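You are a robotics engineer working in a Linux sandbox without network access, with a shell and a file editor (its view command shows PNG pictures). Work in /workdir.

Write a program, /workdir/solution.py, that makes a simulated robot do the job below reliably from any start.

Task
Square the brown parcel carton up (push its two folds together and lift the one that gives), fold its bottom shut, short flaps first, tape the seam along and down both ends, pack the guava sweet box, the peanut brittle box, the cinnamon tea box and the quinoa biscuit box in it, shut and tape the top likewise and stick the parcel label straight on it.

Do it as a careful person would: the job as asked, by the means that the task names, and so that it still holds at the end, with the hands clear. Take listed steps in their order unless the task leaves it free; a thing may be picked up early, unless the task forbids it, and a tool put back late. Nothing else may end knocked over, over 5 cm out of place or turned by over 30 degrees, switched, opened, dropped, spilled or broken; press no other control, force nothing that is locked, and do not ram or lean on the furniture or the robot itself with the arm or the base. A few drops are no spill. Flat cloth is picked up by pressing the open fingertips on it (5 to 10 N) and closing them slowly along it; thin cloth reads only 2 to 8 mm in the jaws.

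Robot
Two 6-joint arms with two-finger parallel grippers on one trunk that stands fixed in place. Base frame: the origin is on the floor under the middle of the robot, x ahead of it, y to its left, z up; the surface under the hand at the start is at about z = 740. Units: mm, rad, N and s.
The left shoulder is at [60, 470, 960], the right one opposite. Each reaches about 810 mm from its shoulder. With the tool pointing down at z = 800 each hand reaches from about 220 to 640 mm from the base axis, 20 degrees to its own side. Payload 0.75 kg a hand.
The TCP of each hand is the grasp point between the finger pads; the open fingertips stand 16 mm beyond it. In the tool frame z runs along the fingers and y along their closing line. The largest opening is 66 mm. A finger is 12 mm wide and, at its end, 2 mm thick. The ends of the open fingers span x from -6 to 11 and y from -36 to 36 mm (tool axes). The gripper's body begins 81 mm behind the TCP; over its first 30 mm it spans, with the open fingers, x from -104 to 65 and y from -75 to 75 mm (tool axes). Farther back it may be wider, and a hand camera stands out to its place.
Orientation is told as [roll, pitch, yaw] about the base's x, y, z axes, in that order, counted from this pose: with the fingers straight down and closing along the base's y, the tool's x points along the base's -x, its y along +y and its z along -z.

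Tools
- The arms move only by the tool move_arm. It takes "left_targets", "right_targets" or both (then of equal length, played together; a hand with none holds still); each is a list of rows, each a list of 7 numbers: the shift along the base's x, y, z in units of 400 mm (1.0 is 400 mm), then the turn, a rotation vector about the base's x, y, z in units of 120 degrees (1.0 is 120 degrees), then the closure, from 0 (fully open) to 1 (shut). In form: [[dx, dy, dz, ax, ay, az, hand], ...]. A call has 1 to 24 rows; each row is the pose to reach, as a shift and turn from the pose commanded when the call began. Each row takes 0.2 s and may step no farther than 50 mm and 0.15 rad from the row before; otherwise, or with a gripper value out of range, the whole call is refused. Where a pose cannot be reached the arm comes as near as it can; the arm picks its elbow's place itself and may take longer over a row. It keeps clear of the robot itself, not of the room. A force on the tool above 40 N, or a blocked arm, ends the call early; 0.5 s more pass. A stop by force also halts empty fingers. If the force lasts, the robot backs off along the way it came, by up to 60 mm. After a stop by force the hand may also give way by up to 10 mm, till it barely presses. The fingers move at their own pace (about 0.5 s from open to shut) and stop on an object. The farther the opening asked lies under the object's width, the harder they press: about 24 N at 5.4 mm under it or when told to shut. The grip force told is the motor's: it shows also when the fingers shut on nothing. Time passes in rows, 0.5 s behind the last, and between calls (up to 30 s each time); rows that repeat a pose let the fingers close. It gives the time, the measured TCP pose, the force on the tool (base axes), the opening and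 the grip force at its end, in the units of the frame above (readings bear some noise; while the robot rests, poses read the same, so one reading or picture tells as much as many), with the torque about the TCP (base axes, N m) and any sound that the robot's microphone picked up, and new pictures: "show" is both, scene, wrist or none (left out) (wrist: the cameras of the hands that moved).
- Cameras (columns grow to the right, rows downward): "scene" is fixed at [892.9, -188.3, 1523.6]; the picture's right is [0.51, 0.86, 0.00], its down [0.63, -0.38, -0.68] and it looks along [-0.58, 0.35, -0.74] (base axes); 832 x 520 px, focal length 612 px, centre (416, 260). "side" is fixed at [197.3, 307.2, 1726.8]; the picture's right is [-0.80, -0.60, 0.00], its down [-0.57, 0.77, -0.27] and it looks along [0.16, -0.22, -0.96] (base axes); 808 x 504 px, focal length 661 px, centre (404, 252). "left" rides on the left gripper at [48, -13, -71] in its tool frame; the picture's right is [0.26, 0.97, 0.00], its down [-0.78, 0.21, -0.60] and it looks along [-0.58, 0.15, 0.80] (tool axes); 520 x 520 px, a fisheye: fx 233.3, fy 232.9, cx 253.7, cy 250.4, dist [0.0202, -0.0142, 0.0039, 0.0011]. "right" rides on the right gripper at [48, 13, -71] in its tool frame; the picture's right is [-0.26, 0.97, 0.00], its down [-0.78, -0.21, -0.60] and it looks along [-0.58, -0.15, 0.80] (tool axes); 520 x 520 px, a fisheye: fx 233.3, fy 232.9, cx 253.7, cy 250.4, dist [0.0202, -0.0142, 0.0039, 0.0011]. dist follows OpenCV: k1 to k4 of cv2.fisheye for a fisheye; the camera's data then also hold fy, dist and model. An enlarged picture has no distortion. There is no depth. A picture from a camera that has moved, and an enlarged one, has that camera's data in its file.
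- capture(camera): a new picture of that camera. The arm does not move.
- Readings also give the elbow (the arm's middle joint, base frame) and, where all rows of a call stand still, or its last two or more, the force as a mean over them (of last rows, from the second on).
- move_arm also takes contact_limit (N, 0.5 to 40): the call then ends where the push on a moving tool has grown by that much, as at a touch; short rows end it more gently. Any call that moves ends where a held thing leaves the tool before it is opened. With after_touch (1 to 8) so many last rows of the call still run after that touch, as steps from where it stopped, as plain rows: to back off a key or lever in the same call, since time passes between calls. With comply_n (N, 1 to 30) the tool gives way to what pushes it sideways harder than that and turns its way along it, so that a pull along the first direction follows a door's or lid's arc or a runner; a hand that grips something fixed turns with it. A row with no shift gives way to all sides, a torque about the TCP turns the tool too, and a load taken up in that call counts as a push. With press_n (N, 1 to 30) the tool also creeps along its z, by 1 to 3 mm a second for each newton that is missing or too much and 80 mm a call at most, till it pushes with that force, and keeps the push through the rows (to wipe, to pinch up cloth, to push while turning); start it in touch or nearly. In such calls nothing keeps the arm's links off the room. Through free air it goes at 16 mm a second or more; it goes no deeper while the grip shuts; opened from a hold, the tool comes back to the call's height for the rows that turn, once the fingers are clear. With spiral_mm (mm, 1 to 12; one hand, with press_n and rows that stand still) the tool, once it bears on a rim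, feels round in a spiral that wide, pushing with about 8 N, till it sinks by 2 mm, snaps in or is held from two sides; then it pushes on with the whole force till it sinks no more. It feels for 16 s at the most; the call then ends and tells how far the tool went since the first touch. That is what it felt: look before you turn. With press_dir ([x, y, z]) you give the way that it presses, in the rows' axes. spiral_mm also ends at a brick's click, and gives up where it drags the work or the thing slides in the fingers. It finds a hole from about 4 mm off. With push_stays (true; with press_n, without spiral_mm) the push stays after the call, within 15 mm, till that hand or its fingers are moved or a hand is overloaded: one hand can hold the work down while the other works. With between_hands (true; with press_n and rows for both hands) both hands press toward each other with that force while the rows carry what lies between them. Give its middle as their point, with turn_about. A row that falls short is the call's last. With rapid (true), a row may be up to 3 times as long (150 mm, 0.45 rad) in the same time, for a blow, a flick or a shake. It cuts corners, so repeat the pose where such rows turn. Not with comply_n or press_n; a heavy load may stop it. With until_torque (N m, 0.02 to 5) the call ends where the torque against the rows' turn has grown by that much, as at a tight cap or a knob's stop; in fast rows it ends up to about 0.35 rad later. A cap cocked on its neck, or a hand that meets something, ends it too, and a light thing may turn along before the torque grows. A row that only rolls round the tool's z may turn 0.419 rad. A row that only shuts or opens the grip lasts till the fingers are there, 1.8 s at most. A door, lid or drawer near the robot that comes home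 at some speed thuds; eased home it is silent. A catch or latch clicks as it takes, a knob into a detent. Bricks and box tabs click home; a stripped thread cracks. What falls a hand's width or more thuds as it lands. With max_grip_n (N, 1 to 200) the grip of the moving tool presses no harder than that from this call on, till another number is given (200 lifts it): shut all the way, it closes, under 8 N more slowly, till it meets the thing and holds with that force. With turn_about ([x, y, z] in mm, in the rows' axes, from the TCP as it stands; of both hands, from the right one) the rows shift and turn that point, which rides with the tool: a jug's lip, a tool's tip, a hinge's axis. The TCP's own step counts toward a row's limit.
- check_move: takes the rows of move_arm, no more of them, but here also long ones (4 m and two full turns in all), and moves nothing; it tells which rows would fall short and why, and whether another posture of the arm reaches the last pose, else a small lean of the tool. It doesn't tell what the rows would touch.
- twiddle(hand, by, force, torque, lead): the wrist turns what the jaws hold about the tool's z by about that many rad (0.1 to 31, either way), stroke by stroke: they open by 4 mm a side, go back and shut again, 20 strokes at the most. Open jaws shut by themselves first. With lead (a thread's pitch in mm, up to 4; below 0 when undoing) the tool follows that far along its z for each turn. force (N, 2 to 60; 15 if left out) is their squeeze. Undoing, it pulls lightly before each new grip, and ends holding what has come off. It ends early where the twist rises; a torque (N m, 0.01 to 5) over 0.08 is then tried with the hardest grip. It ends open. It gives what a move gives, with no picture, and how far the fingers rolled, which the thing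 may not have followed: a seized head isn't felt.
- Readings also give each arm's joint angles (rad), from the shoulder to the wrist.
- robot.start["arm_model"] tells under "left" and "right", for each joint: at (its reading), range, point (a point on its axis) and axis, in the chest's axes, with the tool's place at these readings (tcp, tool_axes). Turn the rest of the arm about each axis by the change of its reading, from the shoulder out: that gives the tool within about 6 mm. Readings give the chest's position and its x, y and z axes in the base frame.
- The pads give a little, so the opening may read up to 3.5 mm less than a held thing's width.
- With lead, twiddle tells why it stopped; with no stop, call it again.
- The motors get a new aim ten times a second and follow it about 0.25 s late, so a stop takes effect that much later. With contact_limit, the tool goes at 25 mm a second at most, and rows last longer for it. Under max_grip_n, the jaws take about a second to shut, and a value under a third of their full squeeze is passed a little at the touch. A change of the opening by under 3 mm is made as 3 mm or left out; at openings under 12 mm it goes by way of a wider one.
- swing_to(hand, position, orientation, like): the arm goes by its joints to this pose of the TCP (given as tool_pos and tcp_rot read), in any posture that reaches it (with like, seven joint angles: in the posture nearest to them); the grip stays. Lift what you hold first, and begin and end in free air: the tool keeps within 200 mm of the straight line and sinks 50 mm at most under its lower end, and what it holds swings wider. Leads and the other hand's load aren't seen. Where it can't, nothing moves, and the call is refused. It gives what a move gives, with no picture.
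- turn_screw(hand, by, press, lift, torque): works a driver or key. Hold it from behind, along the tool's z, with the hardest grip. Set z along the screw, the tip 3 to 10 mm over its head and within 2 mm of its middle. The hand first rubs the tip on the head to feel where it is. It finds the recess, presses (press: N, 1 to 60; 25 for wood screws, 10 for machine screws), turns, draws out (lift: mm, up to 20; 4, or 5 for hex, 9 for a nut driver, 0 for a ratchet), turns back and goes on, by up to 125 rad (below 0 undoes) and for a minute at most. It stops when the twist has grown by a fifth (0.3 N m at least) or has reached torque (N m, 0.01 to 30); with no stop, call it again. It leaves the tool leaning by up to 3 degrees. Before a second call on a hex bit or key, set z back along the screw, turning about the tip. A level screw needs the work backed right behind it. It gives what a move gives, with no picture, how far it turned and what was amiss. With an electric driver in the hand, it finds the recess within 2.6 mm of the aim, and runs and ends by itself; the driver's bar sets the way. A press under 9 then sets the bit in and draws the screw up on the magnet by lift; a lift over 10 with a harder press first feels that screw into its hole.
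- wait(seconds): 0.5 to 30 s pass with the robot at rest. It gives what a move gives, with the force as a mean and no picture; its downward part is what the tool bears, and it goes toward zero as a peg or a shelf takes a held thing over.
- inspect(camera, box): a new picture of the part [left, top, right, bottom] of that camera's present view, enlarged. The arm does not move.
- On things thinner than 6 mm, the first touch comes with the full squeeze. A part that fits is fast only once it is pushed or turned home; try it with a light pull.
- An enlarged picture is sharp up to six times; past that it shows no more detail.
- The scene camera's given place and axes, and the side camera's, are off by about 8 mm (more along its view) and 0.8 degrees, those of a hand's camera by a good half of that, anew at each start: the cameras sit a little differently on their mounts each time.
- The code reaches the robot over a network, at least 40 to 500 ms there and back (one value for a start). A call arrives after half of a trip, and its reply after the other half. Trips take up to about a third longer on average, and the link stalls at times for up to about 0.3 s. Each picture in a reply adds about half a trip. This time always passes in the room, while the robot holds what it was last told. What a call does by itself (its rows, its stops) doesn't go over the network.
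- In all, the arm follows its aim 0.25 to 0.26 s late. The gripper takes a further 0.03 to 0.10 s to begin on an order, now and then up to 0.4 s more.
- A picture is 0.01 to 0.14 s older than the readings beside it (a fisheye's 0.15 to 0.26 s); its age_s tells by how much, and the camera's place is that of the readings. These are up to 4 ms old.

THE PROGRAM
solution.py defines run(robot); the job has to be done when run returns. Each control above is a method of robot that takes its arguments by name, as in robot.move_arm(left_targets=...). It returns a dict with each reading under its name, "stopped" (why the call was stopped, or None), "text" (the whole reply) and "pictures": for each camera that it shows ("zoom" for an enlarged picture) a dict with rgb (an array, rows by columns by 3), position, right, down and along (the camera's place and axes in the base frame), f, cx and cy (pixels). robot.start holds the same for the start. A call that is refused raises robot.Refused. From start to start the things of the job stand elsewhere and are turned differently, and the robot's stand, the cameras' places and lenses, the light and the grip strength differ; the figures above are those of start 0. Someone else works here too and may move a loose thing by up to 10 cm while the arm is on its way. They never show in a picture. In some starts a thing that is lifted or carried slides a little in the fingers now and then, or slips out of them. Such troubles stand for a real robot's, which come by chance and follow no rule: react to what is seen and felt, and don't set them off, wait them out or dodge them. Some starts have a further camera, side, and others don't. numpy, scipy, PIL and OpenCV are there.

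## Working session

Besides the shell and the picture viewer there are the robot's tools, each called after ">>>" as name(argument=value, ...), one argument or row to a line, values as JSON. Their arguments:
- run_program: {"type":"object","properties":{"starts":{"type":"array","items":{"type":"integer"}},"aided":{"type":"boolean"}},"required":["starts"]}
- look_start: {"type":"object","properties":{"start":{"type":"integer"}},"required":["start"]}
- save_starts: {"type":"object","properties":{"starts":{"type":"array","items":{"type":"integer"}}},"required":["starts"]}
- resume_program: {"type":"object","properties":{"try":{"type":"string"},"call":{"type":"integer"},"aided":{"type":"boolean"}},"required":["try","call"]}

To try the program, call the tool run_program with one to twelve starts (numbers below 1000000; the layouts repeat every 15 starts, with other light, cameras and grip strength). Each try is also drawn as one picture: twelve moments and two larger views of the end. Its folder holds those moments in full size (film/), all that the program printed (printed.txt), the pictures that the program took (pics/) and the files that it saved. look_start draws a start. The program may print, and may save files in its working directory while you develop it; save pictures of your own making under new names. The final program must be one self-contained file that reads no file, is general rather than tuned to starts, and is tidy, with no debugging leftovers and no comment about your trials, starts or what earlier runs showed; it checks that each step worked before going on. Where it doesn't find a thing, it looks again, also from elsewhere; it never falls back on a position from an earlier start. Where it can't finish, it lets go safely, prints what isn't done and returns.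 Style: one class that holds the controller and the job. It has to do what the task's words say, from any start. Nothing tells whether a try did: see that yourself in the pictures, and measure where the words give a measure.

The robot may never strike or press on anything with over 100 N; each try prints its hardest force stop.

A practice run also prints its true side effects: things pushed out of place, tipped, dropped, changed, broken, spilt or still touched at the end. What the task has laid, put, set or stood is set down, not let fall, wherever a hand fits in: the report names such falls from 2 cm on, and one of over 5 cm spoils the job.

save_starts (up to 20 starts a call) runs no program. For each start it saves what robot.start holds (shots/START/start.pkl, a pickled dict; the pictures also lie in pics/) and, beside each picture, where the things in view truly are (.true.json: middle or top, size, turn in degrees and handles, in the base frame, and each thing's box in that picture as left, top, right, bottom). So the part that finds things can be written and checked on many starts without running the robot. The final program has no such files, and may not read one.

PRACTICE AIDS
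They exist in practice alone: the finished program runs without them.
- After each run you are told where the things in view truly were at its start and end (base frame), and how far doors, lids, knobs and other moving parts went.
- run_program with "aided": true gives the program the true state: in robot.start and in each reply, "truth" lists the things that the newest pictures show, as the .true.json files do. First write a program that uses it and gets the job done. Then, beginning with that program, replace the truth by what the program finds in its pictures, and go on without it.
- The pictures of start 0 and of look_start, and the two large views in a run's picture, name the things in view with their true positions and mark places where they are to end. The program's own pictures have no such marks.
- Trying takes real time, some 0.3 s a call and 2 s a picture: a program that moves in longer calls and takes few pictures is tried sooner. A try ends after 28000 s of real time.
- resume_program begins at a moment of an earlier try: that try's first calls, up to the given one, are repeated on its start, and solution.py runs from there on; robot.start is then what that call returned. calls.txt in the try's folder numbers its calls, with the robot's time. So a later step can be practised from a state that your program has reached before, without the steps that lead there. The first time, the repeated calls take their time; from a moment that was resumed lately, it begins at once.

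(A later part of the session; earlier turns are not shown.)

```bash
cd /workdir; cat src/30_carton.py
```

```text
    # ------------------------------------------------------------------ squaring and turning the carton

    def touch(self, point, R, push=None, grip=None, spot=TIP, place=None):
        """A waypoint that is told in the carton's frame, with heights from its rim."""
        place = self.places["carton"] if place is None else place
        M = turn(Z, place[2])
        return reaching(placed(place, point + self.rim * Z), M @ R, spot, grip=grip,
                        push=None if push is None else M @ push)

    def square(self):
        """Brings the flat carton to where both hands get at its folds, and opens it. Tells whether it is square."""
        angles = (2, 20, 40, 55, 70, 84, 96)
        angle = angles[self.locate("carton", [tube_shape(a) for a in angles])]
        if angle > 80:
            return True
        place = self.places["carton"]

        def room(hand, spot, beat=-np.inf):
            poses = [(angle, 0, 7, 55), (angle, 0, 7), *((more, 0) for more in (angle, 20, 45, 90, 140) if more >= angle)]
            return max((self.room(hand, [self.at_fold(hand, skew, spot, *pose) for pose in poses],
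                                  ("carton", "table", *HANDS), SHUT, beat=beat) - abs(skew) / 30, skew) for skew in (0, -30, 30))

        rooms, skews = zip(*(room(h, place) for h in HANDS))
        best = min(*rooms, place[0] + 0.6 * min(place[2], 0) - 378) + 3, None
        if angle == 2 and best[0] < 9:
            spots = np.array([(x - 0.6 * min(yaw, 0), y, yaw)
                              for x, y, yaw in product((390, 405, 420, 440), range(170, 320, 10), (-33, -25, -15, -5, 5))])
            for spot in spots[np.argsort(np.linalg.norm((spots - place) * vec(1, 1, 4), axis=1))]:
                sweep = (place + (spot - place) * f for f in (0.5, 0.75, 1))
                score = min(18, *(self.free_space("carton", there, tube_shape(2)) + 5 for there in sweep))
                for h in HANDS:
                    score = min(score, room(h, spot, best[0])[0]) if score > best[0] else score
                best = max(best, (score, spot), key=lambda pair: pair[0])
        if best[1] is None:
            self.push_folds(angle, skews)
        else:
            self.slide(best[1])
        return False

    def slide(self, goal):
        """Slides the flat carton between two fingertips to a place, or half the way if they have no room for more."""
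        place = self.places["carton"]

        def path(hand, share, x, form):
            inward, steps = side_of(hand) * Y, []
            for f, gap, up, force in ((0, 10, 70, 0), (0, 9, 8, 0), (0, 7, 0, 0), (0, -3, 0, 0), (0, 0, 0, 6), (0.33, 0, 0, 6),
                                      (0.67, 0, 0, 6), (1, 0, 0, 6), (1, 0, 0, 0), (1, 8, 2, 0), (1, 10, 70, 0)):
                now = place + (goal - place) * f * share
                steps.append(self.touch(vec(x, 0, up + 4 + 1.5 * side_of(hand)) - (186 + gap) * inward, turn(Z, -now[2]) @ slanted(*form),
                                        force * inward, SHUT, place=now))
            return steps

        def forms(hand):
            return product((28, 15, 42, 56), [side_of(hand) * way for way in (90, 60, 30, 0)], (180, 135, 225, 90, 270))

        checks = dict(skip=("carton", *HANDS), grip=SHUT)
        share, x, form = self.choose("right", lambda form: path("right", *form),
                                     product((1, 0.5), (-15, -95), forms("right")), 8.0, **checks)
        paths = [path("left", share, x, self.choose("left", lambda form: path("left", share, x, form), forms("left"), **checks)),
                 path("right", share, x, form)]
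        for h, steps in zip(HANDS, paths):
            self.travel(h, steps)
        self.confirm("carton", HANDS)
        self.move(*(steps[1] for steps in paths), pace=15)
        self.move(*(steps[2:-1] for steps in paths), pace=7)
        self.move(*(steps[-1] for steps in paths))
        self.note("carton", place + (goal - place) * share, tube_shape(2))

    def at_fold(self, hand, skew, place, angle, force, gap=0.0, rise=0.0):
        """The waypoint at which a hand's fingertips press on its fold, with the walls at an angle (degrees).
        They meet it at the very crease, or the flat carton would lock. Past the square the left fold is lifted."""
        wall, skew = min(angle, 90), skew * np.interp(angle, (30, 80), (1, 0))
        c, s = np.cos(np.radians(wall)), np.sin(np.radians(wall))
        gap += abs(skew) / 20
        left, right = vec(0, 112 + 75 * c + gap, 0.5), vec(0, -112 - 75 * c - gap, 2.8 + 150 * s + 3 * wall / 90)
        left = vec(0, -108, 4) + turn(X, angle - wall) @ (left - vec(0, -108, 4))
        way, shift = unit(right - left), vec(0, DRIFT * (c - 1), rise)
        if hand == "left":
            R = slanted(np.interp(angle, (40, 85), (32, 45)), skew - 90, -90)
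            return self.touch(left + shift, R, force * (way if angle > 90 else -Y), SHUT, place=place)
        shift[2] += (0, -1.5, 1.5)[self.mishaps % 3]
        return self.touch(right + shift, slanted(28 + 0.42 * wall, skew + 90, 90), -force * way, SHUT, place=place)

    def push_folds(self, start, skews):
        """Pushes the two folds together, lifts the right one, and bends on so far that the walls spring back square."""
        place = self.places["carton"] - 6 * heading(self.places["carton"][2] + 90)

        def way(hand, *poses):
            return [self.at_fold(hand, skews[hand == "right"], place, max(angle, start), *more) for angle, *more in poses]

        def both(*poses, **options):
            self.move(*(way(h, *poses) for h in HANDS), **options)

        for h, gap in zip(HANDS, (13, 0)):
            self.travel(h, way(h, (2, 0, gap, 55), (2, 0), (90, 0), (140, 0)))
        self.confirm("carton", HANDS)
        self.settle("right", *way("right", (2, 0, 0, 20), (2, 0)))
        self.move(way("left", (2, 0, 13, 8)), pace=15)
        self.move(way("left", (2, 0, 12), (2, 0, -3)), pace=3, dwell=2)
        if start < 30:
            both((2, 4), (2, 8), (2, 12), (2, 16), dwell=4)
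            both((6, 16), (11, 16), pace=3, dwell=1)
        both((20, 12), (30, 9), (45, 6), pace=7, dwell=1)
        if abs((self.lag("left") - self.lag("right")) @ unit(self.pose("left")[0] - self.pose("right")[0]) - 1) > 12:
            raise Trouble("the folds do not give")
        both((55, 4), (65, 3), (75, 3), (90, 3), *((angle, 6) for angle in (100, 110, 120, 130, 140)), pace=7, dwell=2)
        both((130, 5), (120, 4), (110, 3), (100, 3), (90, 2), pace=7, dwell=1)
        both((90, 0, 25), (90, 0, 35, 50), pace=10)
        self.note("carton", place - DRIFT * heading(place[2] + 90), tube_shape(84))

    def raising(self, place, rim, goal):
        """The waypoints with which the left hand stands the lying carton up."""
        pinch, middle = vec(-71.5, -6 * (rim == INVERTED), 155), placed(place, 79 * Z)

        def path(form):
            R = tool_axes(heading(form[0]), y=form[1] * Z)
            steps = [self.touch(pinch - back * R[:, 2] + up * Z, turn(heading(form[0] + 90), 9) @ R, grip=OPEN, place=place)
                     for back, up in ((66 / R[0, 2], 17), (25, 16), (0, 0))]
            level = self.touch(pinch, R, place=place)
            for f, up in ((0, 25), (0.2, 22), (0.4, 22), (0.6, 22), (0.8, 22), (1, 18), (1, -1)):
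                now, tilt = place + (goal - place) * f, np.radians(90 * f)
                M = turn(Z, now[2]) @ turn(Y, 90 * f) @ turn(Z, -place[2])
                centre = placed(now, (up + (rim - 50.5) * np.sin(tilt) + 79 * np.cos(tilt)) * Z)
                steps.append(Step(centre + M @ (level.p - middle), M @ level.R))
            return steps + [Step(steps[-1].p - 95 * steps[-1].R[:, 2], steps[-1].R)]

        return path(self.choose("left", path, product((25, 35, 15, 0, -15, 45), (1, -1)), skip=("carton", "right")))

    def stand_up(self, lying, rim, goal):
        """Takes the lying carton by its upper near flap and stands it on its far end. Tells whether it stands."""
        standing = standing_shape(rim, 0, 0, 0, 0)
        if self.locate("carton", [lying, standing]) == 1:
            self.rim = rim
            return True
        self.rim = 0.0
        steps = self.raising(self.places["carton"], rim, goal)
        self.make_way("right")
        self.travel("left", steps)
        self.confirm("carton", ["left"])
        self.move(steps[1:3], pace=15, dwell=2)
        self.grasp("left", "carton", 1.0, 9.0)
        self.move(steps[3], pace=6)
        self.move(steps[4:-2], pace=20, dwell=2)
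        self.move(steps[-2], pace=5, dwell=2)
        self.release("left", 0.6)
        self.move(steps[-1])
        self.note("carton", goal, standing)
        return False

    def tip_over(self):
        """Lays the inverted carton on its side, open end near, between both hands. Tells whether it lies."""
        lying = tube_shape(90, 179.0)
        if self.locate("carton", [standing_shape(INVERTED, 90, 90, 90, 90), lying]) == 1:
            return True

        def path(hand, form):
            inward, steps = side_of(hand) * Y, []
            for tilt, up, gap, force in ((0, 30, 30, 0), (0, 0, 8, 0), (0, 0, 0, 9), (0, 15, 0, 9), (15, 15, 0, 9),
                                         (30, 15, 0, 9), (45, 15, 0, 9), (60, 15, 0, 9), (75, 15, 0, 9), (90, 15, 0, 9),
                                         (90, -2, 0, 9), (90, 0, 3, 0), (90, 20, 30, 0)):
                height = up + 126.5 * np.cos(np.radians(tilt)) + 79 * np.sin(np.radians(tilt)) - INVERTED
                side = turn(Y, tilt + form[1]) @ -Z
                R = tool_axes(inward - side * np.tan(np.radians(form[0])), x=side)
                point = height * Z + turn(Y, tilt) @ vec(-44, 0, 15) - (114 + gap + form[0] / 10) * inward
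                steps.append(self.touch(point, R, force * inward, 0.3, FINGERTIP * Z))
            return steps

        paths = []
        for h in HANDS:
            forms = product((0, 12), range(-45, 315, 30))
            paths.append(path(h, self.choose(h, lambda form: path(h, form), forms, skip=("carton", *HANDS), grip=0.3)))
            self.travel(h, paths[-1])
        for part, pace in ((slice(1, 2), 15), (slice(2, 3), 3), (slice(3, 4), 6), (slice(4, 10), 12), (slice(10, 11), 5),
                           (slice(11, 12), 3), (slice(12, 13), 15)):
            self.move(*(steps[part] for steps in paths), pace=pace, spin=0.08, dwell=1)
        self.note("carton", self.places["carton"], lying)
        return False

    def shift_carton(self, goal, flap):
        """Slides the standing carton to a place by a flap that stands up."""
        place, shape, out = self.places["carton"], self.shapes["carton"], vec(*FLAPS[flap], 0)
        pinch = out * vec(77, 112, 0) + 26 * Z
        way = turn(Z, -place[2]) @ vec(*(goal - place)[:2], 0)
        drag = (0.7 + 0.5 * len(self.packed)) * unit(way)

        def path(form):
            R, M = tool_axes(leaning(np.cross(Z, out), form[0]), y=form[1] * out), turn(Z, goal[2] - place[2])
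            return [self.touch(pinch - 85 * R[:, 2], R, grip=0.4), self.touch(pinch, R),
                    self.touch(way + M @ pinch, M @ R, drag), self.touch(way + M @ (pinch - 85 * R[:, 2]), M @ R)]

        steps = path(self.choose("left", path, product((0, -20, 20), (1, -1)), skip=("carton", "right")))
        self.travel("left", steps)
        self.move(steps[1], pace=12, dwell=1)
        self.grasp("left", "carton", 1.0, 6.0)
        self.move([Step(push=steps[2].push), steps[2], Step(push=0 * Z)], pace=8, spin=0.05, dwell=1)
        self.release("left", 0.4)
        self.move(steps[3])
        self.note("carton", goal, shape)

    # ------------------------------------------------------------------ flaps

    def on(self, flap, angle, radius, R, off=1.0, along=0.0, force=0.0, down=0.0):
        """The waypoint at which the shut fingers push on a flap."""
        point, normal = on_flap(flap, angle, radius, along)
        return self.touch(point + off * normal, R, -force * normal - down * Z, SHUT)

    def centred(self, goal, flap):
        """Tells whether the standing carton is at a place; slides it there if not."""
        off = self.places["carton"] - goal
        if np.linalg.norm(off[:2]) < 12 and abs(off[2]) < 5:
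            return True
        self.shift_carton(goal, flap)
        return False

    def fold_short(self):
        """Folds both short flaps in, each against the other's push. Tells whether they are."""
        states = ((0, 0), (45, 45), (45, 0), (0, 45))
        state = states[self.locate("carton", [standing_shape(self.rim, *angles, 0, 0) for angles in states])]
        if all(state):
            return True
        if not self.centred(STATION, "near" if state[0] else "left"):
            return False
        paths = []
        for h, R in zip(HANDS, (slanted(25, -90, -90), slanted(55, 90, 0))):
            paths.append([self.on(h, 0, 62, R, 24), self.on(h, 0, 62, R, 8)]
                         + [self.on(h, angle, radius - angle / 30, R, 2, force=2 + angle / 45) for angle, radius, _ in FLAP_ARC]
                         + [self.on(h, 50, 50, R, 2), self.on(h, 30, 80, R, 30), self.on(h, 0, 100, R, 25)])
            self.travel(h, paths[-1])
        self.move(*(steps[1:-3] for steps in paths), pace=5, dwell=2)
        self.move(*(steps[-3:] for steps in paths), pace=15)
        self.note("carton", self.places["carton"], standing_shape(self.rim, 45, 45, 0, 0))
        return False

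    def crease_short(self, flap):
        """Bends a short flap on into the carton, so that it stays low: one finger pushes it, the other backs the wall."""
        self.locate("carton")
        steps = [self.touch(vec(35, (width / 2 - outer) * side_of(flap), up), slanted(18, 0, 180), -force * Z, 1 - width / 66)
                 for outer, width, up, force in ((125, 55, 105, 0), (125, 55, 52, 0), (118, 55, 15, 1), (117, 55, -18, 4),
                                                 (116, 47, -25, 5), (115, 39, -30, 5), (114, 31, -34, 5))]
        self.travel("left", steps)
        self.move(steps[1], pace=20)
        self.move(steps[2:], pace=6, dwell=3)
        bent = self.lag("left")[2] < 10 and self.width("left") < 38
        self.move([steps[3], steps[2], steps[0]], pace=12)
        angles = (SHORT_REST, 45 if flap == "left" else SHORT_REST)
        self.note("carton", self.places["carton"], standing_shape(self.rim, *angles, 0, 0))
        return bent

    def fold_long(self):
        """Folds the long flaps over the short ones, which the open left fingers hold down meanwhile."""
        states = ((0, 0), (0, LONG_REST), (LONG_REST, LONG_REST))
        shapes = [standing_shape(self.rim, SHORT_REST, SHORT_REST, *angles) for angles in states]
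        state = states[self.locate("carton", shapes)]
        if state[0]:
            return True
        if not self.centred(STATION, "far" if state[1] else "near"):
            return False
        wedge, upright, near, far = vec(46, 0, -6), slanted(6, 0, 180), slanted(60, 60, 210), slanted(38, -114, 225)
        over = self.touch(wedge - 115 * upright[:, 2], upright, 0 * Z, OPEN)
        near_arc = [self.on("near", angle, radius, near, 1, -62, force) for angle, radius, force in FLAP_ARC]
        far_arc = [self.on("far", angle, radius, far, 1, -15, force, 1) for angle, radius, force in FLAP_ARC]
        self.travel("left", [over, self.touch(wedge, upright), *far_arc])
        self.travel("right", [self.on("near", 0, 62, near, 18, -62), *near_arc])
        self.move(self.touch(wedge - 30 * upright[:, 2], upright))
        self.move(self.touch(wedge, upright, -Z), pace=5, dwell=2)
        for step in near_arc:
            self.move(Step(push=-step.push * vec(1, 1, 0) - Z), step, pace=6)
        self.move(right=Step(push=-10 * Z), dwell=2)
        self.note("carton", self.places["carton"], shapes[1])
        if self.lag("right")[2] > 12:
            raise Trouble("the near flap is jammed")
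        self.move(Step(grip=0.3), dwell=2)
        self.move(over._replace(grip=0.3), pace=15)
        self.move([self.on("far", 0, radius, far, off, -15) for radius, off in ((100, -15), (96, 12), (62, 12))])
        for step in far_arc:
            self.move(step, Step(push=-0.7 * step.push * vec(1, 1, 0) - 10 * Z), pace=6)
        self.move(Step(push=-6 * Z), dwell=2)
        if self.lag("left")[2] > 12:
            raise Trouble("the far flap is jammed")
        self.move(*([self.on(flap, 50, 52, R, 2, along), self.on(flap, 45, 70, R, 38, along)]
                    for flap, R, along in (("far", far, -15), ("near", near, -62))), pace=10)
        self.note("carton", self.places["carton"], shapes[2])
        return False
```

```bash
cd /workdir; cat src/40_tape.py src/50_pack.py src/60_run.py
```

```text
    # ------------------------------------------------------------------ tape

    def taped(self):
        """Looks at the seam from both ends and tells for each half whether tape covers it and runs down the end."""
        shapes = [standing_shape(self.rim, 90, 90, angle, angle) for angle in (90, LONG_REST)]
        if self.locate("carton", shapes) == 1:
            return False, False
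        place, views = self.places["carton"], []
        for h in HANDS:
            self.watch(h, placed(place, vec(0, -70 * side_of(h), self.rim)), 270, place[2] + 90 * side_of(h), (45, 58))
            views.append(self.look(h))
        return tuple(self.tape_shows(view, -side_of(h)) for h, view in zip(HANDS, views))

    def tape_shows(self, view, end):
        spots = [(y, 2) for y in range(5, 106, 10)] + [(114, -z) for z in (8, 18, 28, 38)]
        points = np.array([[[x, end * y, self.rim + z] for x in range(-60, 61, 6)] for y, z in spots], float)
        pixels = project(view, placed(self.places["carton"], points)).astype(np.float32)
        red, _, blue = cv2.remap(view["rgb"], pixels, None, cv2.INTER_LINEAR).astype(float).transpose(2, 0, 1)
        depth = np.log((red + 8) / (blue + 8))
        beside = np.median(np.c_[depth[:, :4], depth[:, -4:]], axis=1)
        self.bands = np.minimum(depth[:, 8:10].mean(1), depth[:, 11:13].mean(1)) - beside
        return bool(np.all(self.bands > 0.12))

    def take_gun(self):
        """Takes the gun by its handle; it droops till the handle's end rests on the gripper."""
        def path(form):
            place = self.places["gun"]
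            return [Step(placed(place, GUN_GRASP + up * Z), slanted(form[1], place[2] + form[0], 0)) for up in (85, 0)]

        self.locate("gun", hands=["left"])
        forms = product((0, 4, -4, 8, -8), (42, 34, 50, 26))
        above, grasp = path(self.choose("left", path, forms, 10.0, skip=("gun",)))
        self.travel("left", [above._replace(grip=0.2), grasp])
        self.confirm("gun", ["left"])
        self.move(grasp, pace=12, dwell=2)
        self.grasp("left", "gun", 16, 27, (above, grasp))
        self.hold, self.holding["left"] = GUN_HOLD, self.holding["left"]._replace(down=unit((-0.15, 0, 1)))
        origin, axes = gun_in_hand(self.hold)
        self.load["left"] = np.c_[origin + GUN_BALLS[:, :3] @ axes.T, GUN_BALLS[:, 3]]
        del self.things["gun"]
        self.move(above._replace(push=GUN_WEIGHT * Z), pace=12)

    def see_gun(self):
        """Sees by its red hub how the gun sits in the hand."""
        view = self.look("left")
        red, (p, R) = self.evidence(view, COLOURS["gun"]), view["tool"]
        hub = np.array([[GUN_HUB + 37.5 * heading(degrees) for degrees in range(0, 360, 15)]])

        def merit(hold):
            origin, axes = gun_in_hand(hold)
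            return (self.agreement([view], [red], p + (origin + hub @ axes.T) @ R.T)
                    - 40 * np.sum(((hold - GUN_HOLD) / vec(12, 3, 4, 5)) ** 2))

        self.quality, self.hold = self.climb(merit, self.hold, vec(4, 2, 2, 2), 0.25)
        if self.quality < 2000:
            raise Trouble("the tape gun has shifted in the hand")

    def roll(self, y, z, slant, force=0.0, normal=Z):
        """The waypoint that has the gun's roller over the seam, its handle slanted to the left by some degrees."""
        origin, axes = gun_in_hand(self.hold)
        gun = turn(Y, np.interp(slant, (-24, -12), (-4, 0))) @ turn(X, -slant) @ np.stack([-Z, -Y, -X], 1)
        return self.touch(vec(0, y, z), gun @ axes.T, GUN_WEIGHT * Z - force * normal, spot=origin + axes @ GUN_ROLLER)

    def tape(self):
        """Tapes the halves of the seam that lack tape. Tells whether none does."""
        halves = self.taped()
        if all(halves):
            return True
        self.take_gun()
        for done, half in zip(halves, (self.tape_left, self.tape_right)):
            if not done:
                half()
                self.move(right=[Step(self.aimed("right")[0] + 15 * Z, push=0 * Z),
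                                 Step(self.aimed("right")[0] + vec(-15, -35, 55))], pace=12)
                self.note("carton", self.places["carton"], standing_shape(self.rim, 90, 90, 90, 90))
        self.put_back("left")
        return False

    def tape_left(self):
        """The right hand holds both flaps down; the roller runs from the middle to the left end and down it."""
        hold, R = vec(0, -88, 2), slanted(54, 90, 0)
        down = [self.touch(hold + vec(0, back, up), R, -force * Z, grip)
                for back, up, force, grip in ((-20, 95, 0, 0.05), (0, 52, 0, 0.05), (0, 35, 2, 0.05), (0, 18, 4, 0.2),
                                              (0, 0, 10, 0.3))]
        self.travel("left", [self.roll(150, 110, 20), self.roll(0, 14, 10), self.roll(124, -48, 85)])
        self.see_gun()
        self.travel("right", down)
        self.move(right=down[1], pace=15)
        self.move(right=down[2:], pace=6, dwell=2)
        if self.lag("right")[2] > 12:
            raise Trouble("the flaps do not go down")
        self.move([self.roll(40, 60, 12), self.roll(4, 26, 10)], pace=20)
        self.move(self.roll(4, 14, 10, 6), pace=4, dwell=1)
        self.move([self.roll(80, 14, 10, 6), self.roll(104, 14, 40, 6)], pace=6, spin=0.06, dwell=1)
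        edge = [(vec(0, np.sin(a), np.cos(a)), slant, force)
                for a, slant, force in ((0, 55, 4), (0.52, 65, 3), (1.05, 75, 3), (1.57, 85, 5))]
        self.move([self.roll(109 + 14.5 * n[1], 14.5 * n[2], slant, force, n) for n, slant, force in edge],
                  pace=3, spin=0.06, dwell=1)
        self.move([self.roll(123, z, 85, 6, Y) for z in (-8, -48)], pace=4, dwell=1)
        self.move([self.roll(150, -46, 75), self.roll(200, 20, 50), self.roll(240, 70, 25)], pace=12)

    def tape_right(self):
        """The right hand holds the near flap; the roller runs up the right end, then on along the seam."""
        def twist():
            return vec(*self.reading["left_wrist_torque"]) @ self.pose("left")[1][:, 2]

        hold, R = vec(-58, -75, 2), slanted(58, 48, 20)
        down = [self.touch(hold + vec(back, back, up), R, -force * Z, 0.7)
                for back, up, force in ((-15, 50, 0), (0, 12, 0), (0, 0, 12))]
        self.travel("left", [self.roll(150, 110, 20), self.roll(0, 40, 10), self.roll(-134, -46, -24)])
        self.see_gun()
        self.travel("right", down)
        self.move(right=down[1:], pace=7, dwell=2)
        self.move([self.roll(*where) for where in ((0, 45, 10), (-100, 34, 0), (-135, 22, -12), (-140, -13, -24),
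                                                   (-134, -46, -24))], pace=15, dwell=1)
        free, y = twist(), -110.0
        self.move(self.roll(y, -46, -24, 8, -Y), pace=3, dwell=1)
        for z in (-46, -46, -34, -22, -10, 0):
            y += np.clip(3.5 * (5 - (free - twist()) / 0.1), -4, 6)
            self.move(self.roll(y, z, -24, 8, -Y), pace=3, dwell=1)
        self.move([self.roll(-130, 2, -24), self.roll(-122, 20, -10), self.roll(-104, 22, 5)], pace=6)
        self.move(self.roll(-104, 14, 10, 6), pace=3, dwell=1)
        self.move(self.roll(35, 14, 10, 6), pace=8, dwell=1)
        self.move([self.roll(45, 42, 10), self.roll(120, 100, 20), self.roll(220, 110, 20)], pace=15)

    # ------------------------------------------------------------------ packing

    @staticmethod
    def by_box(box, form, up=0.0, aside=0 * Z, grip=None):
        """The waypoint at which a hand holds a box: form is its lean, the end it faces and its shift from the middle."""
        lean, end, shift = form
        along, top = end * box.axes[:, 0], box.axes[:, 2]
        R = tool_axes(along * np.tan(np.radians(lean)) - top, x=along)
        return reaching(box.centre - shift * along + (box.half[2] - 20) * top + up * Z + aside, R, FINGERTIP * Z, grip=grip)

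    def box_at(self, name, place, foot):
        return level_box(placed(place, (foot + GOODS[name][2] / 2) * Z), place[2], GOODS[name])

    def slot(self, name, form):
        """The waypoints that lower a box, tilted clear of the flaps, into its quarter of the carton."""
        far, left = list(product((1, -1), (1, -1)))[list(GOODS).index(name)]
        place, half = self.places["carton"], vec(*GOODS[name]) / 2
        M = turn(Z, place[2]) @ turn(Y, -21 * far)
        foot = placed(place, vec(19 * far, 48 * left, CARTON_FLOOR))
        box = Box(foot + M @ vec(far * half[1], 0, half[2]), M @ turn(Z, 90 * left), half)
        return [self.by_box(box, (form[0], 1, form[2]), up, out * far * heading(place[2]))
                for up, out in ((205, -10), (140, -10), (105, 5), (85, 5), (55, -4), (35, -4), (12, 0), (-1, 0))]

    def carry(self, hand, name, box, form, steps):
        """Takes a box and sets it down along some waypoints."""
        grasp = [self.by_box(box, form, 60, grip=OPEN), self.by_box(box, form)]
        self.travel(hand, grasp)
        self.confirm(name, [hand])
        self.move(**{hand: grasp[1]}, pace=12, dwell=2)
        width = GOODS[name][1]
        self.grasp(hand, name, width - 7, width + 5, grasp, max_grip_n=8)
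        del self.things[name]
        ends = [box.centre + end * (box.half[0] - 20) * box.axes[:, 0] for end in (1, -1)]
        self.load[hand] = np.c_[(ends - grasp[1].p) @ grasp[1].R, (32, 32)]
        self.move(**{hand: self.by_box(box, form, 60)}, pace=15)
        self.travel(hand, steps)
        self.move(**{hand: steps[1:-1]}, pace=12, dwell=1)
        self.move(**{hand: steps[-1]}, pace=4, dwell=2)
        self.release(hand, 1 - (width + 7) / 66)
        self.move(**{hand: [Step(steps[-1].p + 30 * Z), steps[0]]}, pace=15)

    def pack(self, name):
        """Brings a box a step nearer to its place in the carton. Tells whether it is there."""
        self.locate("carton")
        if not self.centred(PACKING, "left"):
            return False
        finder = "left" if self.places[name][1] > 20 else "right"
        self.make_way(HANDS[finder == "left"])
        foot = (BOARD, 0.0)[self.locate(name, [goods_shape(name, BOARD), goods_shape(name, 0.0)], [finder])]
        box, forms = self.box_at(name, self.places[name], foot), [(10, 1, 12), (10, -1, 12)]

        def room(hand, box, form):
            return self.room(hand, [self.by_box(box, form, 60), self.by_box(box, form)], (name, *HANDS), OPEN, True, 0)

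        form = max(forms, key=lambda form: room("left", box, form))
        if room("left", box, form) < 5:
            self.hand_over(name, box, lambda box: max(room("left", box, form) for form in forms), room)
            return False
        self.make_way("right")
        self.carry("left", name, box, form, self.slot(name, form))
        self.packed.append(name)
        return True

    def hand_over(self, name, box, suits, room):
        """The right hand sets a box down where the left one can take it."""
        spots = [vec(*spot) for spot in product((385, 410), (90, 70, 110, 50), (100, 70, 130))]
        spots = [spot for spot in spots if self.free_space(name, spot, goods_shape(name, 0.0)) > 8]
        boxes = [(spot, self.box_at(name, spot, 0.0)) for spot in spots]
        boxes = [(suits(there), spot, there) for spot, there in boxes]
        best = -np.inf, None
        for shift, lean, end in product((0, 16, -16), (0, 15, -15, 28, -28), (1, -1)):
            here = room("right", box, (lean, end, shift))
            for (fits, spot, there), other in product(boxes, (1, -1)):
                if min(here, fits, 8) > best[0]:
                    score = min(here, fits, 8, room("right", there, (lean, other, shift)))
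                    best = max(best, (score, ((lean, end, shift), spot, there, (lean, other, shift))), key=lambda t: t[0])
        if best[0] < 0:
            raise Trouble(f"neither hand can take the {name}")
        form, spot, there, last = best[1]
        self.make_way("left")
        self.carry("right", name, box, form, [self.by_box(there, last, up) for up in (60, 12, -1)])
        self.note(name, spot, goods_shape(name, 0.0))

    # ------------------------------------------------------------------ label

    @staticmethod
    def label_pinch(form, pitch):
        """The tool's orientation in the label's frame: form is the hand, its skew (degrees) and its upper finger."""
        return turn(Y, pitch) @ tool_axes(heading(form[1]), y=form[2] * Z)

    def label_taking(self, form):
        place = self.places["label"]
        R, spot = turn(Z, place[2]) @ self.label_pinch(form, 15), placed(place, vec(-43, 0, LABEL_HEIGHT))
        return ([reaching(spot - back * R[:, 2] + up * Z, R, grip=0.55) for back, up in ((50, 10), (25, 0), (0, 0))]
                + [reaching(spot - back * heading(place[2]) + up * Z, R) for back, up in ((10, 3), (40, 15), (45, 110))])

    def label_laying(self, form):
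        way = side_of(form[0])
        return [self.touch(vec(LABEL_SPOT, way * y, z), turn(Z, 90 * way) @ self.label_pinch(form, pitch))
                for y, z, pitch in ((-27, 90, 15), (-27, 50, 15), (-35, 32, 20), (-40, 17, 26), (-43, 11, 28),
                                    (-85, 10, 28), (-130, 60, 28))]

    def stick_label(self):
        """One hand draws the label off its feeder and lays it on the top, while the other pins it there."""
        self.locate("carton")
        self.make_way("left")
        self.locate("label", hands=["right"])

        def room(form):
            return min(20, self.ease(form[0], self.label_laying(form))[0],
                       self.room(form[0], self.label_taking(form), ("label", *HANDS), 0.55)) - 0.3 * abs(form[1])

        form = max(product(HANDS, range(-30, 31, 5), (1, -1)), key=room)
        hand, other, steps = form[0], HANDS[form[0] == "left"], self.label_taking(form)
        self.make_way(other)
        self.travel(hand, steps)
        self.confirm("label", [hand])
        self.move(**{hand: steps[1:3]}, pace=8, dwell=2)
        self.grasp(hand, "label", -1.0, 4.0)
        self.load[hand] = np.array([[*(self.label_pinch(form, 15).T @ vec(x, y, -0.5 * x)), 25]
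                                    for x, y in product((35, 80), (-20, 20))])
        for step, pace in zip(steps[3:], (2, 5, 15)):
            self.move(**{hand: step}, pace=pace)
        steps = self.label_laying(form)
        self.travel(hand, steps)
        self.move(**{hand: steps[1]}, pace=12)
        self.move(**{hand: steps[2:5]}, pace=3, dwell=2)
        self.load[hand] = np.zeros((0, 4))
        pin = self.pressing(other, vec(LABEL_SPOT, 35 * side_of(hand), 0))
        self.travel(other, pin)
        self.move(**{other: pin[1:]}, pace=6, dwell=2)
        self.release(hand, 0.8)
        self.move(**{hand: steps[5]}, pace=3)
        self.move(**{hand: steps[6]}, pace=15)
        self.move(**{other: [pin[1], pin[0]]}, pace=15)
        self.make_way("right")
        for x, y in product((23, -23), (45, 0, -45)):
            press = self.pressing("left", vec(LABEL_SPOT + x, y * np.sign(x), 0), 30)
            self.travel("left", press)
            self.move(press[1:], pace=6, dwell=2)
            self.move([press[1], press[0]], pace=15)
        return True

    def pressing(self, hand, spot, above=50.0):
        """The waypoints with which the shut fingertips press on a spot of the top."""
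        def path(form):
            return [self.touch(spot + up * Z, slanted(*form), -force * Z, SHUT) for up, force in ((above, 0), (12, 0), (2, 7))]

        forms = product((15, 35, 55, 62, 68), [side_of(hand) * way for way in (90, 75, 60)], (180, 0, 90, 270))
        return path(self.choose(hand, path, forms, skip=("carton",), grip=SHUT))

    # ------------------------------------------------------------------ the job

    def grasp(self, hand, name, least, most, origin=None, **options):
        self.move(**{hand: Step(grip=SHUT)}, dwell=6, **options)
        if not least <= self.width(hand) <= most:
            raise Trouble(f"the {hand} hand has missed the {name}")
        self.holding[hand] = Held(name, self.width(hand), -self.aimed(hand)[1][2], origin)

    def release(self, hand, grip):
        self.holding.pop(hand, None)
        self.load[hand] = np.zeros((0, 4))
        self.move(**{hand: Step(grip=grip)}, dwell=3, max_grip_n=200)

    def put_back(self, hand):
        """Sets what a hand holds down where it was taken."""
        name, width, _, (above, grasp) = self.holding[hand]
        self.travel(hand, [above._replace(grip=None), grasp])
        self.move(**{hand: grasp._replace(p=grasp.p + Z, push=0 * Z)}, pace=6, dwell=2)
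        self.release(hand, max(OPEN, 1 - (width + 24) / 66))
        self.move(**{hand: above._replace(grip=None)}, pace=15)
        self.note(name, self.places[name], self.shapes[name])

    def make_way(self, hand):
        self.travel(hand, [Step(vec(300, -400 * side_of(hand), 1100), DOWN, OPEN)])

    def withdraw(self):
        """After a mishap: the hands go back the way they came, and put back what they still hold."""
        trail, self.trail = self.trail, []
        for rows in reversed(trail):
            ends = {h: np.argmin([np.abs(q - self.aim[h]).max() for q, _, _ in path]) for h, path in rows.items()}
            self.play({h: path[max(ends.values())::-1] + path[:1] for h, path in rows.items()}, {})

    def until(self, step, tries):
        """Repeats a step till it tells that its work is done."""
        reason, self.mishaps = "it does not come out right", 0
        for _ in range(tries):
            try:
                if step():
                    return
            except Trouble as trouble:
                reason, self.mishaps = str(trouble), self.mishaps + 1
                self.withdraw()
        raise Trouble(reason)

    def steps(self):
        """What has to be done, the step that does it and how often that may be taken."""
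        def shut(end):
            return [(f"fold the {end}'s short flaps", self.fold_short, 6),
                    *((f"crease the {end}'s {h} flap", lambda h=h: self.crease_short(h), 3) for h in HANDS),
                    (f"fold the {end}'s long flaps", self.fold_long, 6), (f"tape the {end}", self.tape, 5)]

        return [("find the things", self.survey, 2), ("square the carton", self.square, 10),
                ("stand it bottom up", lambda: self.stand_up(tube_shape(84), INVERTED, STATION), 5), *shut("bottom"),
                ("lay it on its side", self.tip_over, 4),
                ("stand it upright", lambda: self.stand_up(tube_shape(90, 179.0), UPRIGHT, PACKING), 5),
                *((f"pack the {name}", lambda name=name: self.pack(name), 8) for name in GOODS), *shut("top"),
                ("stick the label on", self.stick_label, 3)]

    def work(self):
        steps = self.steps()
        for done, (_, step, tries) in enumerate(steps):
            try:
                self.until(step, tries)
            except Trouble as trouble:
                print(f"Stopped, since {trouble}. Not done:", "; ".join(what for what, *_ in steps[done:]))
                break
        for h in HANDS:
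            self.make_way(h)


def run(robot):
    ParcelPacker(robot).work()
```

```bash
cd /workdir; cat dv.py dry.py dryall.sh lg.sh ev.py ed.py build.py; cat sq.py su.py
```

```text
"""dev wrapper: logging, checkpoints, truth"""
import sys,time,pickle,os,glob,copy,traceback
sys.path.insert(0,'/workdir')
from job import *
np.set_printoptions(precision=1,suppress=True,linewidth=220)
DRY=bool(os.environ.get('DRY'))
NOCK=('robot','t0','T','strict')
def true_place(T,name):
    if name=='gun':
        g=T.get('red tape gun'); return g and vec(*(g['centre']+turn(Z,g['yaw'])@vec(-86.5,-17,0))[:2],g['yaw'])
    if name=='label':
        g=T.get('parcel label'); return g and vec(*g['centre'][:2],g['yaw']+90)
    if name in GOODS:
        g=T.get(name); return g and vec(*g['centre'][:2],g['yaw'])
    th=next((T[k]['now'] if 'back' not in k else 180-T[k]['now'] for k in('c left wall','c right wall','c back wall') if k in T),90); t=np.radians(th)
    s=vec(-np.cos(t),np.sin(t),0); o=vec(np.sin(t),np.cos(t),0)
    mid={'front':-75*s-2*Y,'back':75*s+2*Y,'left':110*X+2*o,'right':-110*X-2*o}; m=[];w=[]
    for k,p in mid.items():
        n='c' if k=='front' else f'c {k} wall'
        if n in T: m.append(p); w.append(T[n]['centre'])
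        for e,sg in(('top',1),('bottom',-1)):
            n=f'c {k} {e} flap'
            if n in T: m.append(p+sg*Z*(50.5 if k in('front','back') else 47)); w.append(T[n]['pivot'])
    if len(m)<3: return None
    m=np.array(m); w=np.array(w,float); R=Rotation.align_vectors(w-w.mean(0),m-m.mean(0))[0].as_matrix()
    return vec(*(w.mean(0)-R@m.mean(0))[:2],bearing(R[:,0])-90)
def angles(T):
    g=lambda k:('%.0f'%T[k]['now'] if k in T else '?')
    return f"wall {g('c left wall')}/{g('c right wall')} "+' '.join(e[0]+':'+','.join(g(f'c {w} {e} flap') for w in('left','right','front','back')) for e in('bottom','top'))
class D(ParcelPacker):
    strict=True
    def __init__(s,robot,ck=None):
        s.t0=time.time(); s.T={}; s.ncall=0; s.stage=0; super().__init__(robot)
        if ck:
            f=ck if ck.endswith(('.ck','.pkl')) else None
            for g in ([] if f else glob.glob(f'/workdir/runs/*/{ck}*.ck')):
                r=pickle.load(open(g,'rb'))['reading']
                if np.abs(vec(*r['left_tool_pos'],*r['right_tool_pos'])-vec(*robot.start['left_tool_pos'],*robot.start['right_tool_pos'])).max()<.6 and abs(r['clock']-robot.start['clock'])<1.5: f=g
            print('resume',f); st=pickle.load(open(f,'rb')); s.__dict__.update(st[2] if f.endswith('pkl') else st); s.reading=robot.start
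    def say(s,*a): print(f'{s.ncall:4d}',*a)
    def call(s,name,**a):
        r=super().call(name,**a); s.ncall+=1
        if name!='capture': s.T={}
        for t in r.get('truth') or []: s.T[t['name'].replace('brown parcel carton','c').strip()]=t
        if r.get('stopped'): s.say('!!',r['stopped'])
        heard=[l for l in r.get('text','').split('\n') if 'heard' in l]
        if name=='move_arm':
            with open('moves.txt','a') as f:
                fr=sys._getframe(1)
                while fr.f_code.co_name in('play','move','call'): fr=fr.f_back
                print(s.ncall,fr.f_code.co_name,fr.f_lineno,*heard,end=' ',file=f)
            s.pending=[h for h in HANDS if h+'_targets' in a]
        return r
    def play(s,rows,options):
        try: super().play(rows,options)
        finally:
            with open('jl.pkl','ab') as f:
                for h in rows: pickle.dump((s.ncall,h,s.aim[h],s.slack[h],s.push[h],s.trim[h],s.joints(h),len(s.load[h]),sys._getframe(2).f_code.co_name,np.array([r[0] for r in rows[h]])),f)
            with open('moves.txt','a') as f:
                M=turn(Z,-s.places['carton'][2]) if 'carton' in s.places else np.eye(3); o=placed(s.places.get('carton',(0,0,0)),s.rim*Z)
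                for h in rows:
                    p,R=s.pose(h); print('|',h[0],M@(p+R@TIP-o),'lag',M@s.lag(h),'F',M@vec(*s.reading[h+'_wrist_force']),'w',s.width(h),end=' ',file=f)
                print(file=f)
    def look(s,hand):
        v=super().look(hand); v['n']=s.ncall
        ok,png=cv2.imencode('.png',v['rgb'][...,::-1])
        pickle.dump(({k:x for k,x in v.items() if k!='rgb'},png,s.state(),dict(s.T)),open(f'view{s.ncall:04d}.pkl','wb')); return v
    def peek(s,tag,save=False):
        r=s.call('capture',camera='scene'); t=true_place(s.T,'carton'); o=''
        if t is not None:
            M=turn(Z,-t[2])
            for h in HANDS: p,R=s.pose(h); o+=f' {h[0]} {M@(p+R@TIP-placed(t,s.rim*Z))}'
        s.say(tag,t,angles(s.T),o)
        if save: cv2.imwrite(f'{tag}.png',r['pictures']['scene']['rgb'][...,::-1])
    def state(s): return {k:v for k,v in s.__dict__.items() if k not in NOCK}|{'reading':{k:v for k,v in s.reading.items() if k not in('pictures','truth')}}
    def find(s,name,views,shapes,radius=130.0):
        pickle.dump((name,[v['n'] for v in views],shapes,radius,s.state(),dict(s.T),sys._getframe(1).f_code.co_name),open(f'find{s.ncall:04d}{name[:2]}.pkl','wb'))
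        old=s.places[name]; i=super().find(name,views,shapes,radius); t=true_place(s.T,name); e=''
        if t is not None: e=s.places[name]-t; e[2]=wrap(e[2],180)
        s.say(' ',sys._getframe(1).f_code.co_name[:4],name[:6],i,s.places[name],'moved',s.places[name]-old,'err',e,'q%.0f s%.0f'%(100*s.quality,100*s.share),angles(s.T) if name=='carton' and s.T else '')
        return i
    def slide(s,g): s.say('  slide',s.places['carton'],g); super().slide(g)
    def push_folds(s,a,k): s.say('  folds',s.places['carton'],a,k); super().push_folds(a,k)
    def see_gun(s):
        try: super().see_gun()
        finally: s.say('  hold',s.hold,'%.0f'%s.quality)
    def tape_shows(s,view,end):
        r=super().tape_shows(view,end); s.say('  tape',r,np.round(100*s.bands).astype(int)); return r
    def withdraw(s):
        s.say('TROUBLE',sys.exc_info()[1],[(f.name,f.lineno) for f in traceback.extract_tb(sys.exc_info()[2])][1:4])
        if s.strict and not any(k in str(sys.exc_info()[1]) for k in('moved','not give')): raise StopIteration
        super().withdraw()
    def go(s,last=99):
        steps=s.steps(); what='end'
        try:
            while s.stage<min(len(steps),last):
                what,step,tries=steps[s.stage]; s.say(f'== {s.stage} {what} t={s.reading["clock"]:.0f}/{time.time()-s.t0:.0f}')
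                if not DRY: pickle.dump(s.state(),open(f's{s.stage:02d}_{s.ncall}.ck','wb'))
                s.until(step,tries); s.stage+=1
            if not DRY: pickle.dump(s.state(),open(f's{s.stage:02d}_{s.ncall}.ck','wb'))
            if s.stage==len(steps): [s.make_way(h) for h in HANDS]
        except (Trouble,StopIteration) as e: s.say('FAILED',what,e)
        s.say('END stage',s.stage,f't={s.reading["clock"]:.0f}')
def quiet(robot,ck=None,last=99,strict=True,cls=None):
    """runs with the log in log.txt and only its gist printed"""
    import contextlib
    with open('log.txt','w',buffering=1) as f, contextlib.redirect_stdout(f):
        try: d=(cls or D)(robot,ck); d.strict=strict; d.go(last)
        except Exception: traceback.print_exc(file=f)
    L=open('log.txt').read().split('\n'); print('\n'.join(l[:200] for l in L if any(k in l for k in('TROUBLE','FAILED','END','Error','!!'))))
import os,sys,io,contextlib
os.environ['DRY']='1'
from dv import *
import lay
from multiprocessing import Pool
class Dry(D):
    def joints(s,h): return s.aim[h] if hasattr(s,'aim') and h in s.aim else s.read_joints(h)
    def sync(s,h): pass
    def look(s,h): return dict(hand=h)
    def tour(s): s.move(*(Step(vec(330,-300*side_of(h),1040),DOWN,joints=True) for h in HANDS)); return []
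    def find(s,name,views,shapes,radius=130.):
        if s.stage==0: p=true_place(s.T0,name); p[2]=wrap(p[2],180); s.note(name,p,shapes[0]); return 0
        if name=='carton' and JIT: s.note(name,s.places[name]+s.rng.uniform(-1,1,3)*JIT*vec(1,1,.4),s.shapes[name])
        return next((i for i,x in enumerate(shapes) if x.shape==s.shapes[name].shape and np.allclose(x,s.shapes[name])),len(shapes)-1)
    def confirm(s,*a): pass
    def see_gun(s): pass
    def tape_shows(s,v,e): return True
    def width(s,h): return 66
    def grasp(s,h,name,*a,**k): s.move(**{h:Step(grip=1-(a[0]+a[1])/132)}); s.holding[h]=Held(name,40,-s.aimed(h)[1][2],a[2] if len(a)>2 else None)
    def play(s,rows,options):
        s.ncall+=1; worst=(999,'',''); lim=(999,)
        for i in range(len(next(iter(rows.values())))):
            for h,path in rows.items(): s.aim[h],s.grip[h],s.push[h]=path[i]
            for h in rows:
                worst=min(worst,(*min((g,n) for n,g in s.clearances(h,s.aim[h],skip=('carton',),fingers=False).items()),h)); q=s.aim[h]
                lim=min(lim,(150*np.minimum(q-JOINT_RANGE[:,0],JOINT_RANGE[:,1]-q).min(),'lim',h),(605.9-np.linalg.norm(s.arm_chain(h,q)[0][3]-s.shoulder(h)),'reach',h))
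        fr=sys._getframe(1)
        while fr.f_code.co_name in('play','move','call'): fr=fr.f_back
        for w in (worst,lim):
            if w[0]<8 and not (w[1] in('table','board') and len(s.load[w[2]])) and w[1]!='tilt' and not (w[1]=='label' and fr.f_code.co_name=='stick_label') and not (w[1]=='gun' and fr.f_code.co_name in('take_gun','grasp','release','put_back')): s.say('   near %.0f'%w[0],*w[1:],fr.f_code.co_name,fr.f_lineno)
        s.reading=dict(s.reading,clock=s.reading['clock']+.2*(i+1)+1.0,left_wrist_torque=[0,0,0])
        if 'tape_right'==fr.f_code.co_name and np.linalg.norm(s.push['left'][:2])>5: s.reading['left_wrist_torque']=list(-.5*s.pose('left')[1][:,2])
JIT=float(os.environ.get('JIT',0))
def one(k):
    f=(glob.glob(f'/workdir/runs/054_start{k}/views.pkl')+glob.glob(f'/workdir/runs/011_start{k}/views.pkl'))[0]
    o=io.StringIO()
    with contextlib.redirect_stdout(o):
        R=lay.Fake(k); R.Refused=KeyError; d=Dry(R); d.T0=pickle.load(open(f,'rb'))[4]; d.rng=np.random.default_rng(k); d.go(int(os.environ.get('LAST',99)))
    return o.getvalue()
if __name__=='__main__':
    ks=[int(a) for a in sys.argv[1:]] or range(15)
    for k,o in zip(ks,Pool(2).map(one,ks)):
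        print('--- start',k); print(o if len(ks)==1 else '\n'.join(l for l in o.split('\n') if '==' not in l and l))
cd /workdir; python3 build.py && OMP_NUM_THREADS=1 python3 dry.py "$@" > /tmp/dry.txt; awk '/^---/{s=$3} /TROUBLE/{print s,$0} /END/{e=e" "s":"$4} END{print e}' /tmp/dry.txt | cut -c1-220
awk '/^---/{s=$3} /near/{k=$4" "$5" "$6" "$7" "$8; if(last[k]!=s){n[k]=n[k]" "s}; last[k]=s; if(!(k in m)||$3<m[k])m[k]=$3} END{for(k in n)print k,"min",m[k],"in",n[k]}' /tmp/dry.txt | sort
# lg.sh run [grep pattern for moves]
cd /workdir/runs; for d in $1_start*; do echo "--- $d"; if [ -z "$2" ]; then sed -n '9,$p' $d/log.txt | cut -c1-170; else grep -E "$2" $d/moves.txt | sed 's/  */ /g; s/\[ /[/g; s/ w 0.0//g' | cut -c1-200; fi; done
"""offline re-evaluation of recorded finds"""
from dv import *
import lay
def loadview(dirn,n):
    v,png,st,T=pickle.load(open(f'{dirn}/view{n:04d}.pkl','rb')); v['rgb']=cv2.imdecode(png,1)[...,::-1].copy(); return v,st,T
def mk(st):
    d=ParcelPacker(lay.Fake(0)); d.__dict__.update({k:v for k,v in st.items()}); return d
def loadfind(f):
    name,ns,shapes,radius,st,T,who=pickle.load(open(f,'rb')); d=mk(st)
    return d,name,[d.place(loadview(os.path.dirname(f),n)[0]) for n in ns],shapes,radius,T,who
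def overlay(d,views,faces,out,maps=None,truth=None):
    ims=[]
    for i,v in enumerate(views):
        im=v['rgb'][...,::-1].copy()
        for F,c in((truth,(255,0,0)),(faces,(0,255,0))):
            if F is not None: cv2.drawContours(im,cv2.findContours(d.silhouette(v,F),cv2.RETR_LIST,cv2.CHAIN_APPROX_NONE)[0],-1,c,1)
        ims.append(im)
        if maps: ims.append(cv2.cvtColor((127+127*maps[i]).astype(np.uint8),cv2.COLOR_GRAY2BGR))
    cv2.imwrite(out,np.hstack(ims))
def jl(dn):
    f=open(dn+'/jl.pkl','rb'); L=[]
    while True:
        try: L.append(pickle.load(f))
        except EOFError: return L
def laststate(dn,before=9999):
    n=max(int(f[-8:-4]) for f in glob.glob(dn+'/view*.pkl') if int(f[-8:-4])<=before); return mk(loadview(dn,n)[1])
def sub(f,*pairs):
    f='/workdir/src/'+f if '/' not in f else f
    s=open(f).read()
    for a,b in zip(pairs[::2],pairs[1::2]):
        assert s.count(a)==1,(f,a,s.count(a))
        s=s.replace(a,b)
    open(f,'w').write(s)
import glob,sys
s=''.join(open(f).read() for f in sorted(glob.glob('/workdir/src/*.py')))
open('/workdir/job.py','w').write(s)
from dry import *
def mkd(k):
    f=(glob.glob(f'/workdir/runs/054_start{k}/views.pkl')+glob.glob(f'/workdir/runs/011_start{k}/views.pkl'))[0]
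    R=lay.Fake(k); R.Refused=KeyError; d=Dry(R); d.T0=pickle.load(open(f,'rb'))[4]; d.rng=np.random.default_rng(k)
    with contextlib.redirect_stdout(io.StringIO()): d.go(1)
    return d
if __name__=='__main__':
  for k in range(15):
    d=mkd(k)
    print(k,'carton',d.places['carton'],'gun',d.places['gun'],'board',d.places['board'],'label',d.places['label'], 'goods ymax', max(placed(d.places[n],d.shapes[n])[...,1].max() for n in GOODS).round())
from sq import *
d=mkd(13)
def choose(hand,path,forms,enough=15.,**m):
    b=max((d.room(hand,path(f),**m),f) for f in forms); raise KeyError(b)
d.choose=choose
for yaw in(-35,-25,-15,-5,5):
    print('yaw',yaw)
    for x in(370,385,400,415,430):
        o=''
        for y in(140,180,220,260):
            try: d.raising(vec(x,y,yaw),INVERTED,STATION)
            except KeyError as e: b=e.args[0]; o+=f'{max(b[0],-99):5.0f} {b[1][0]:3d},{b[1][1]:2d} |'
        print(' ',x,o)
```

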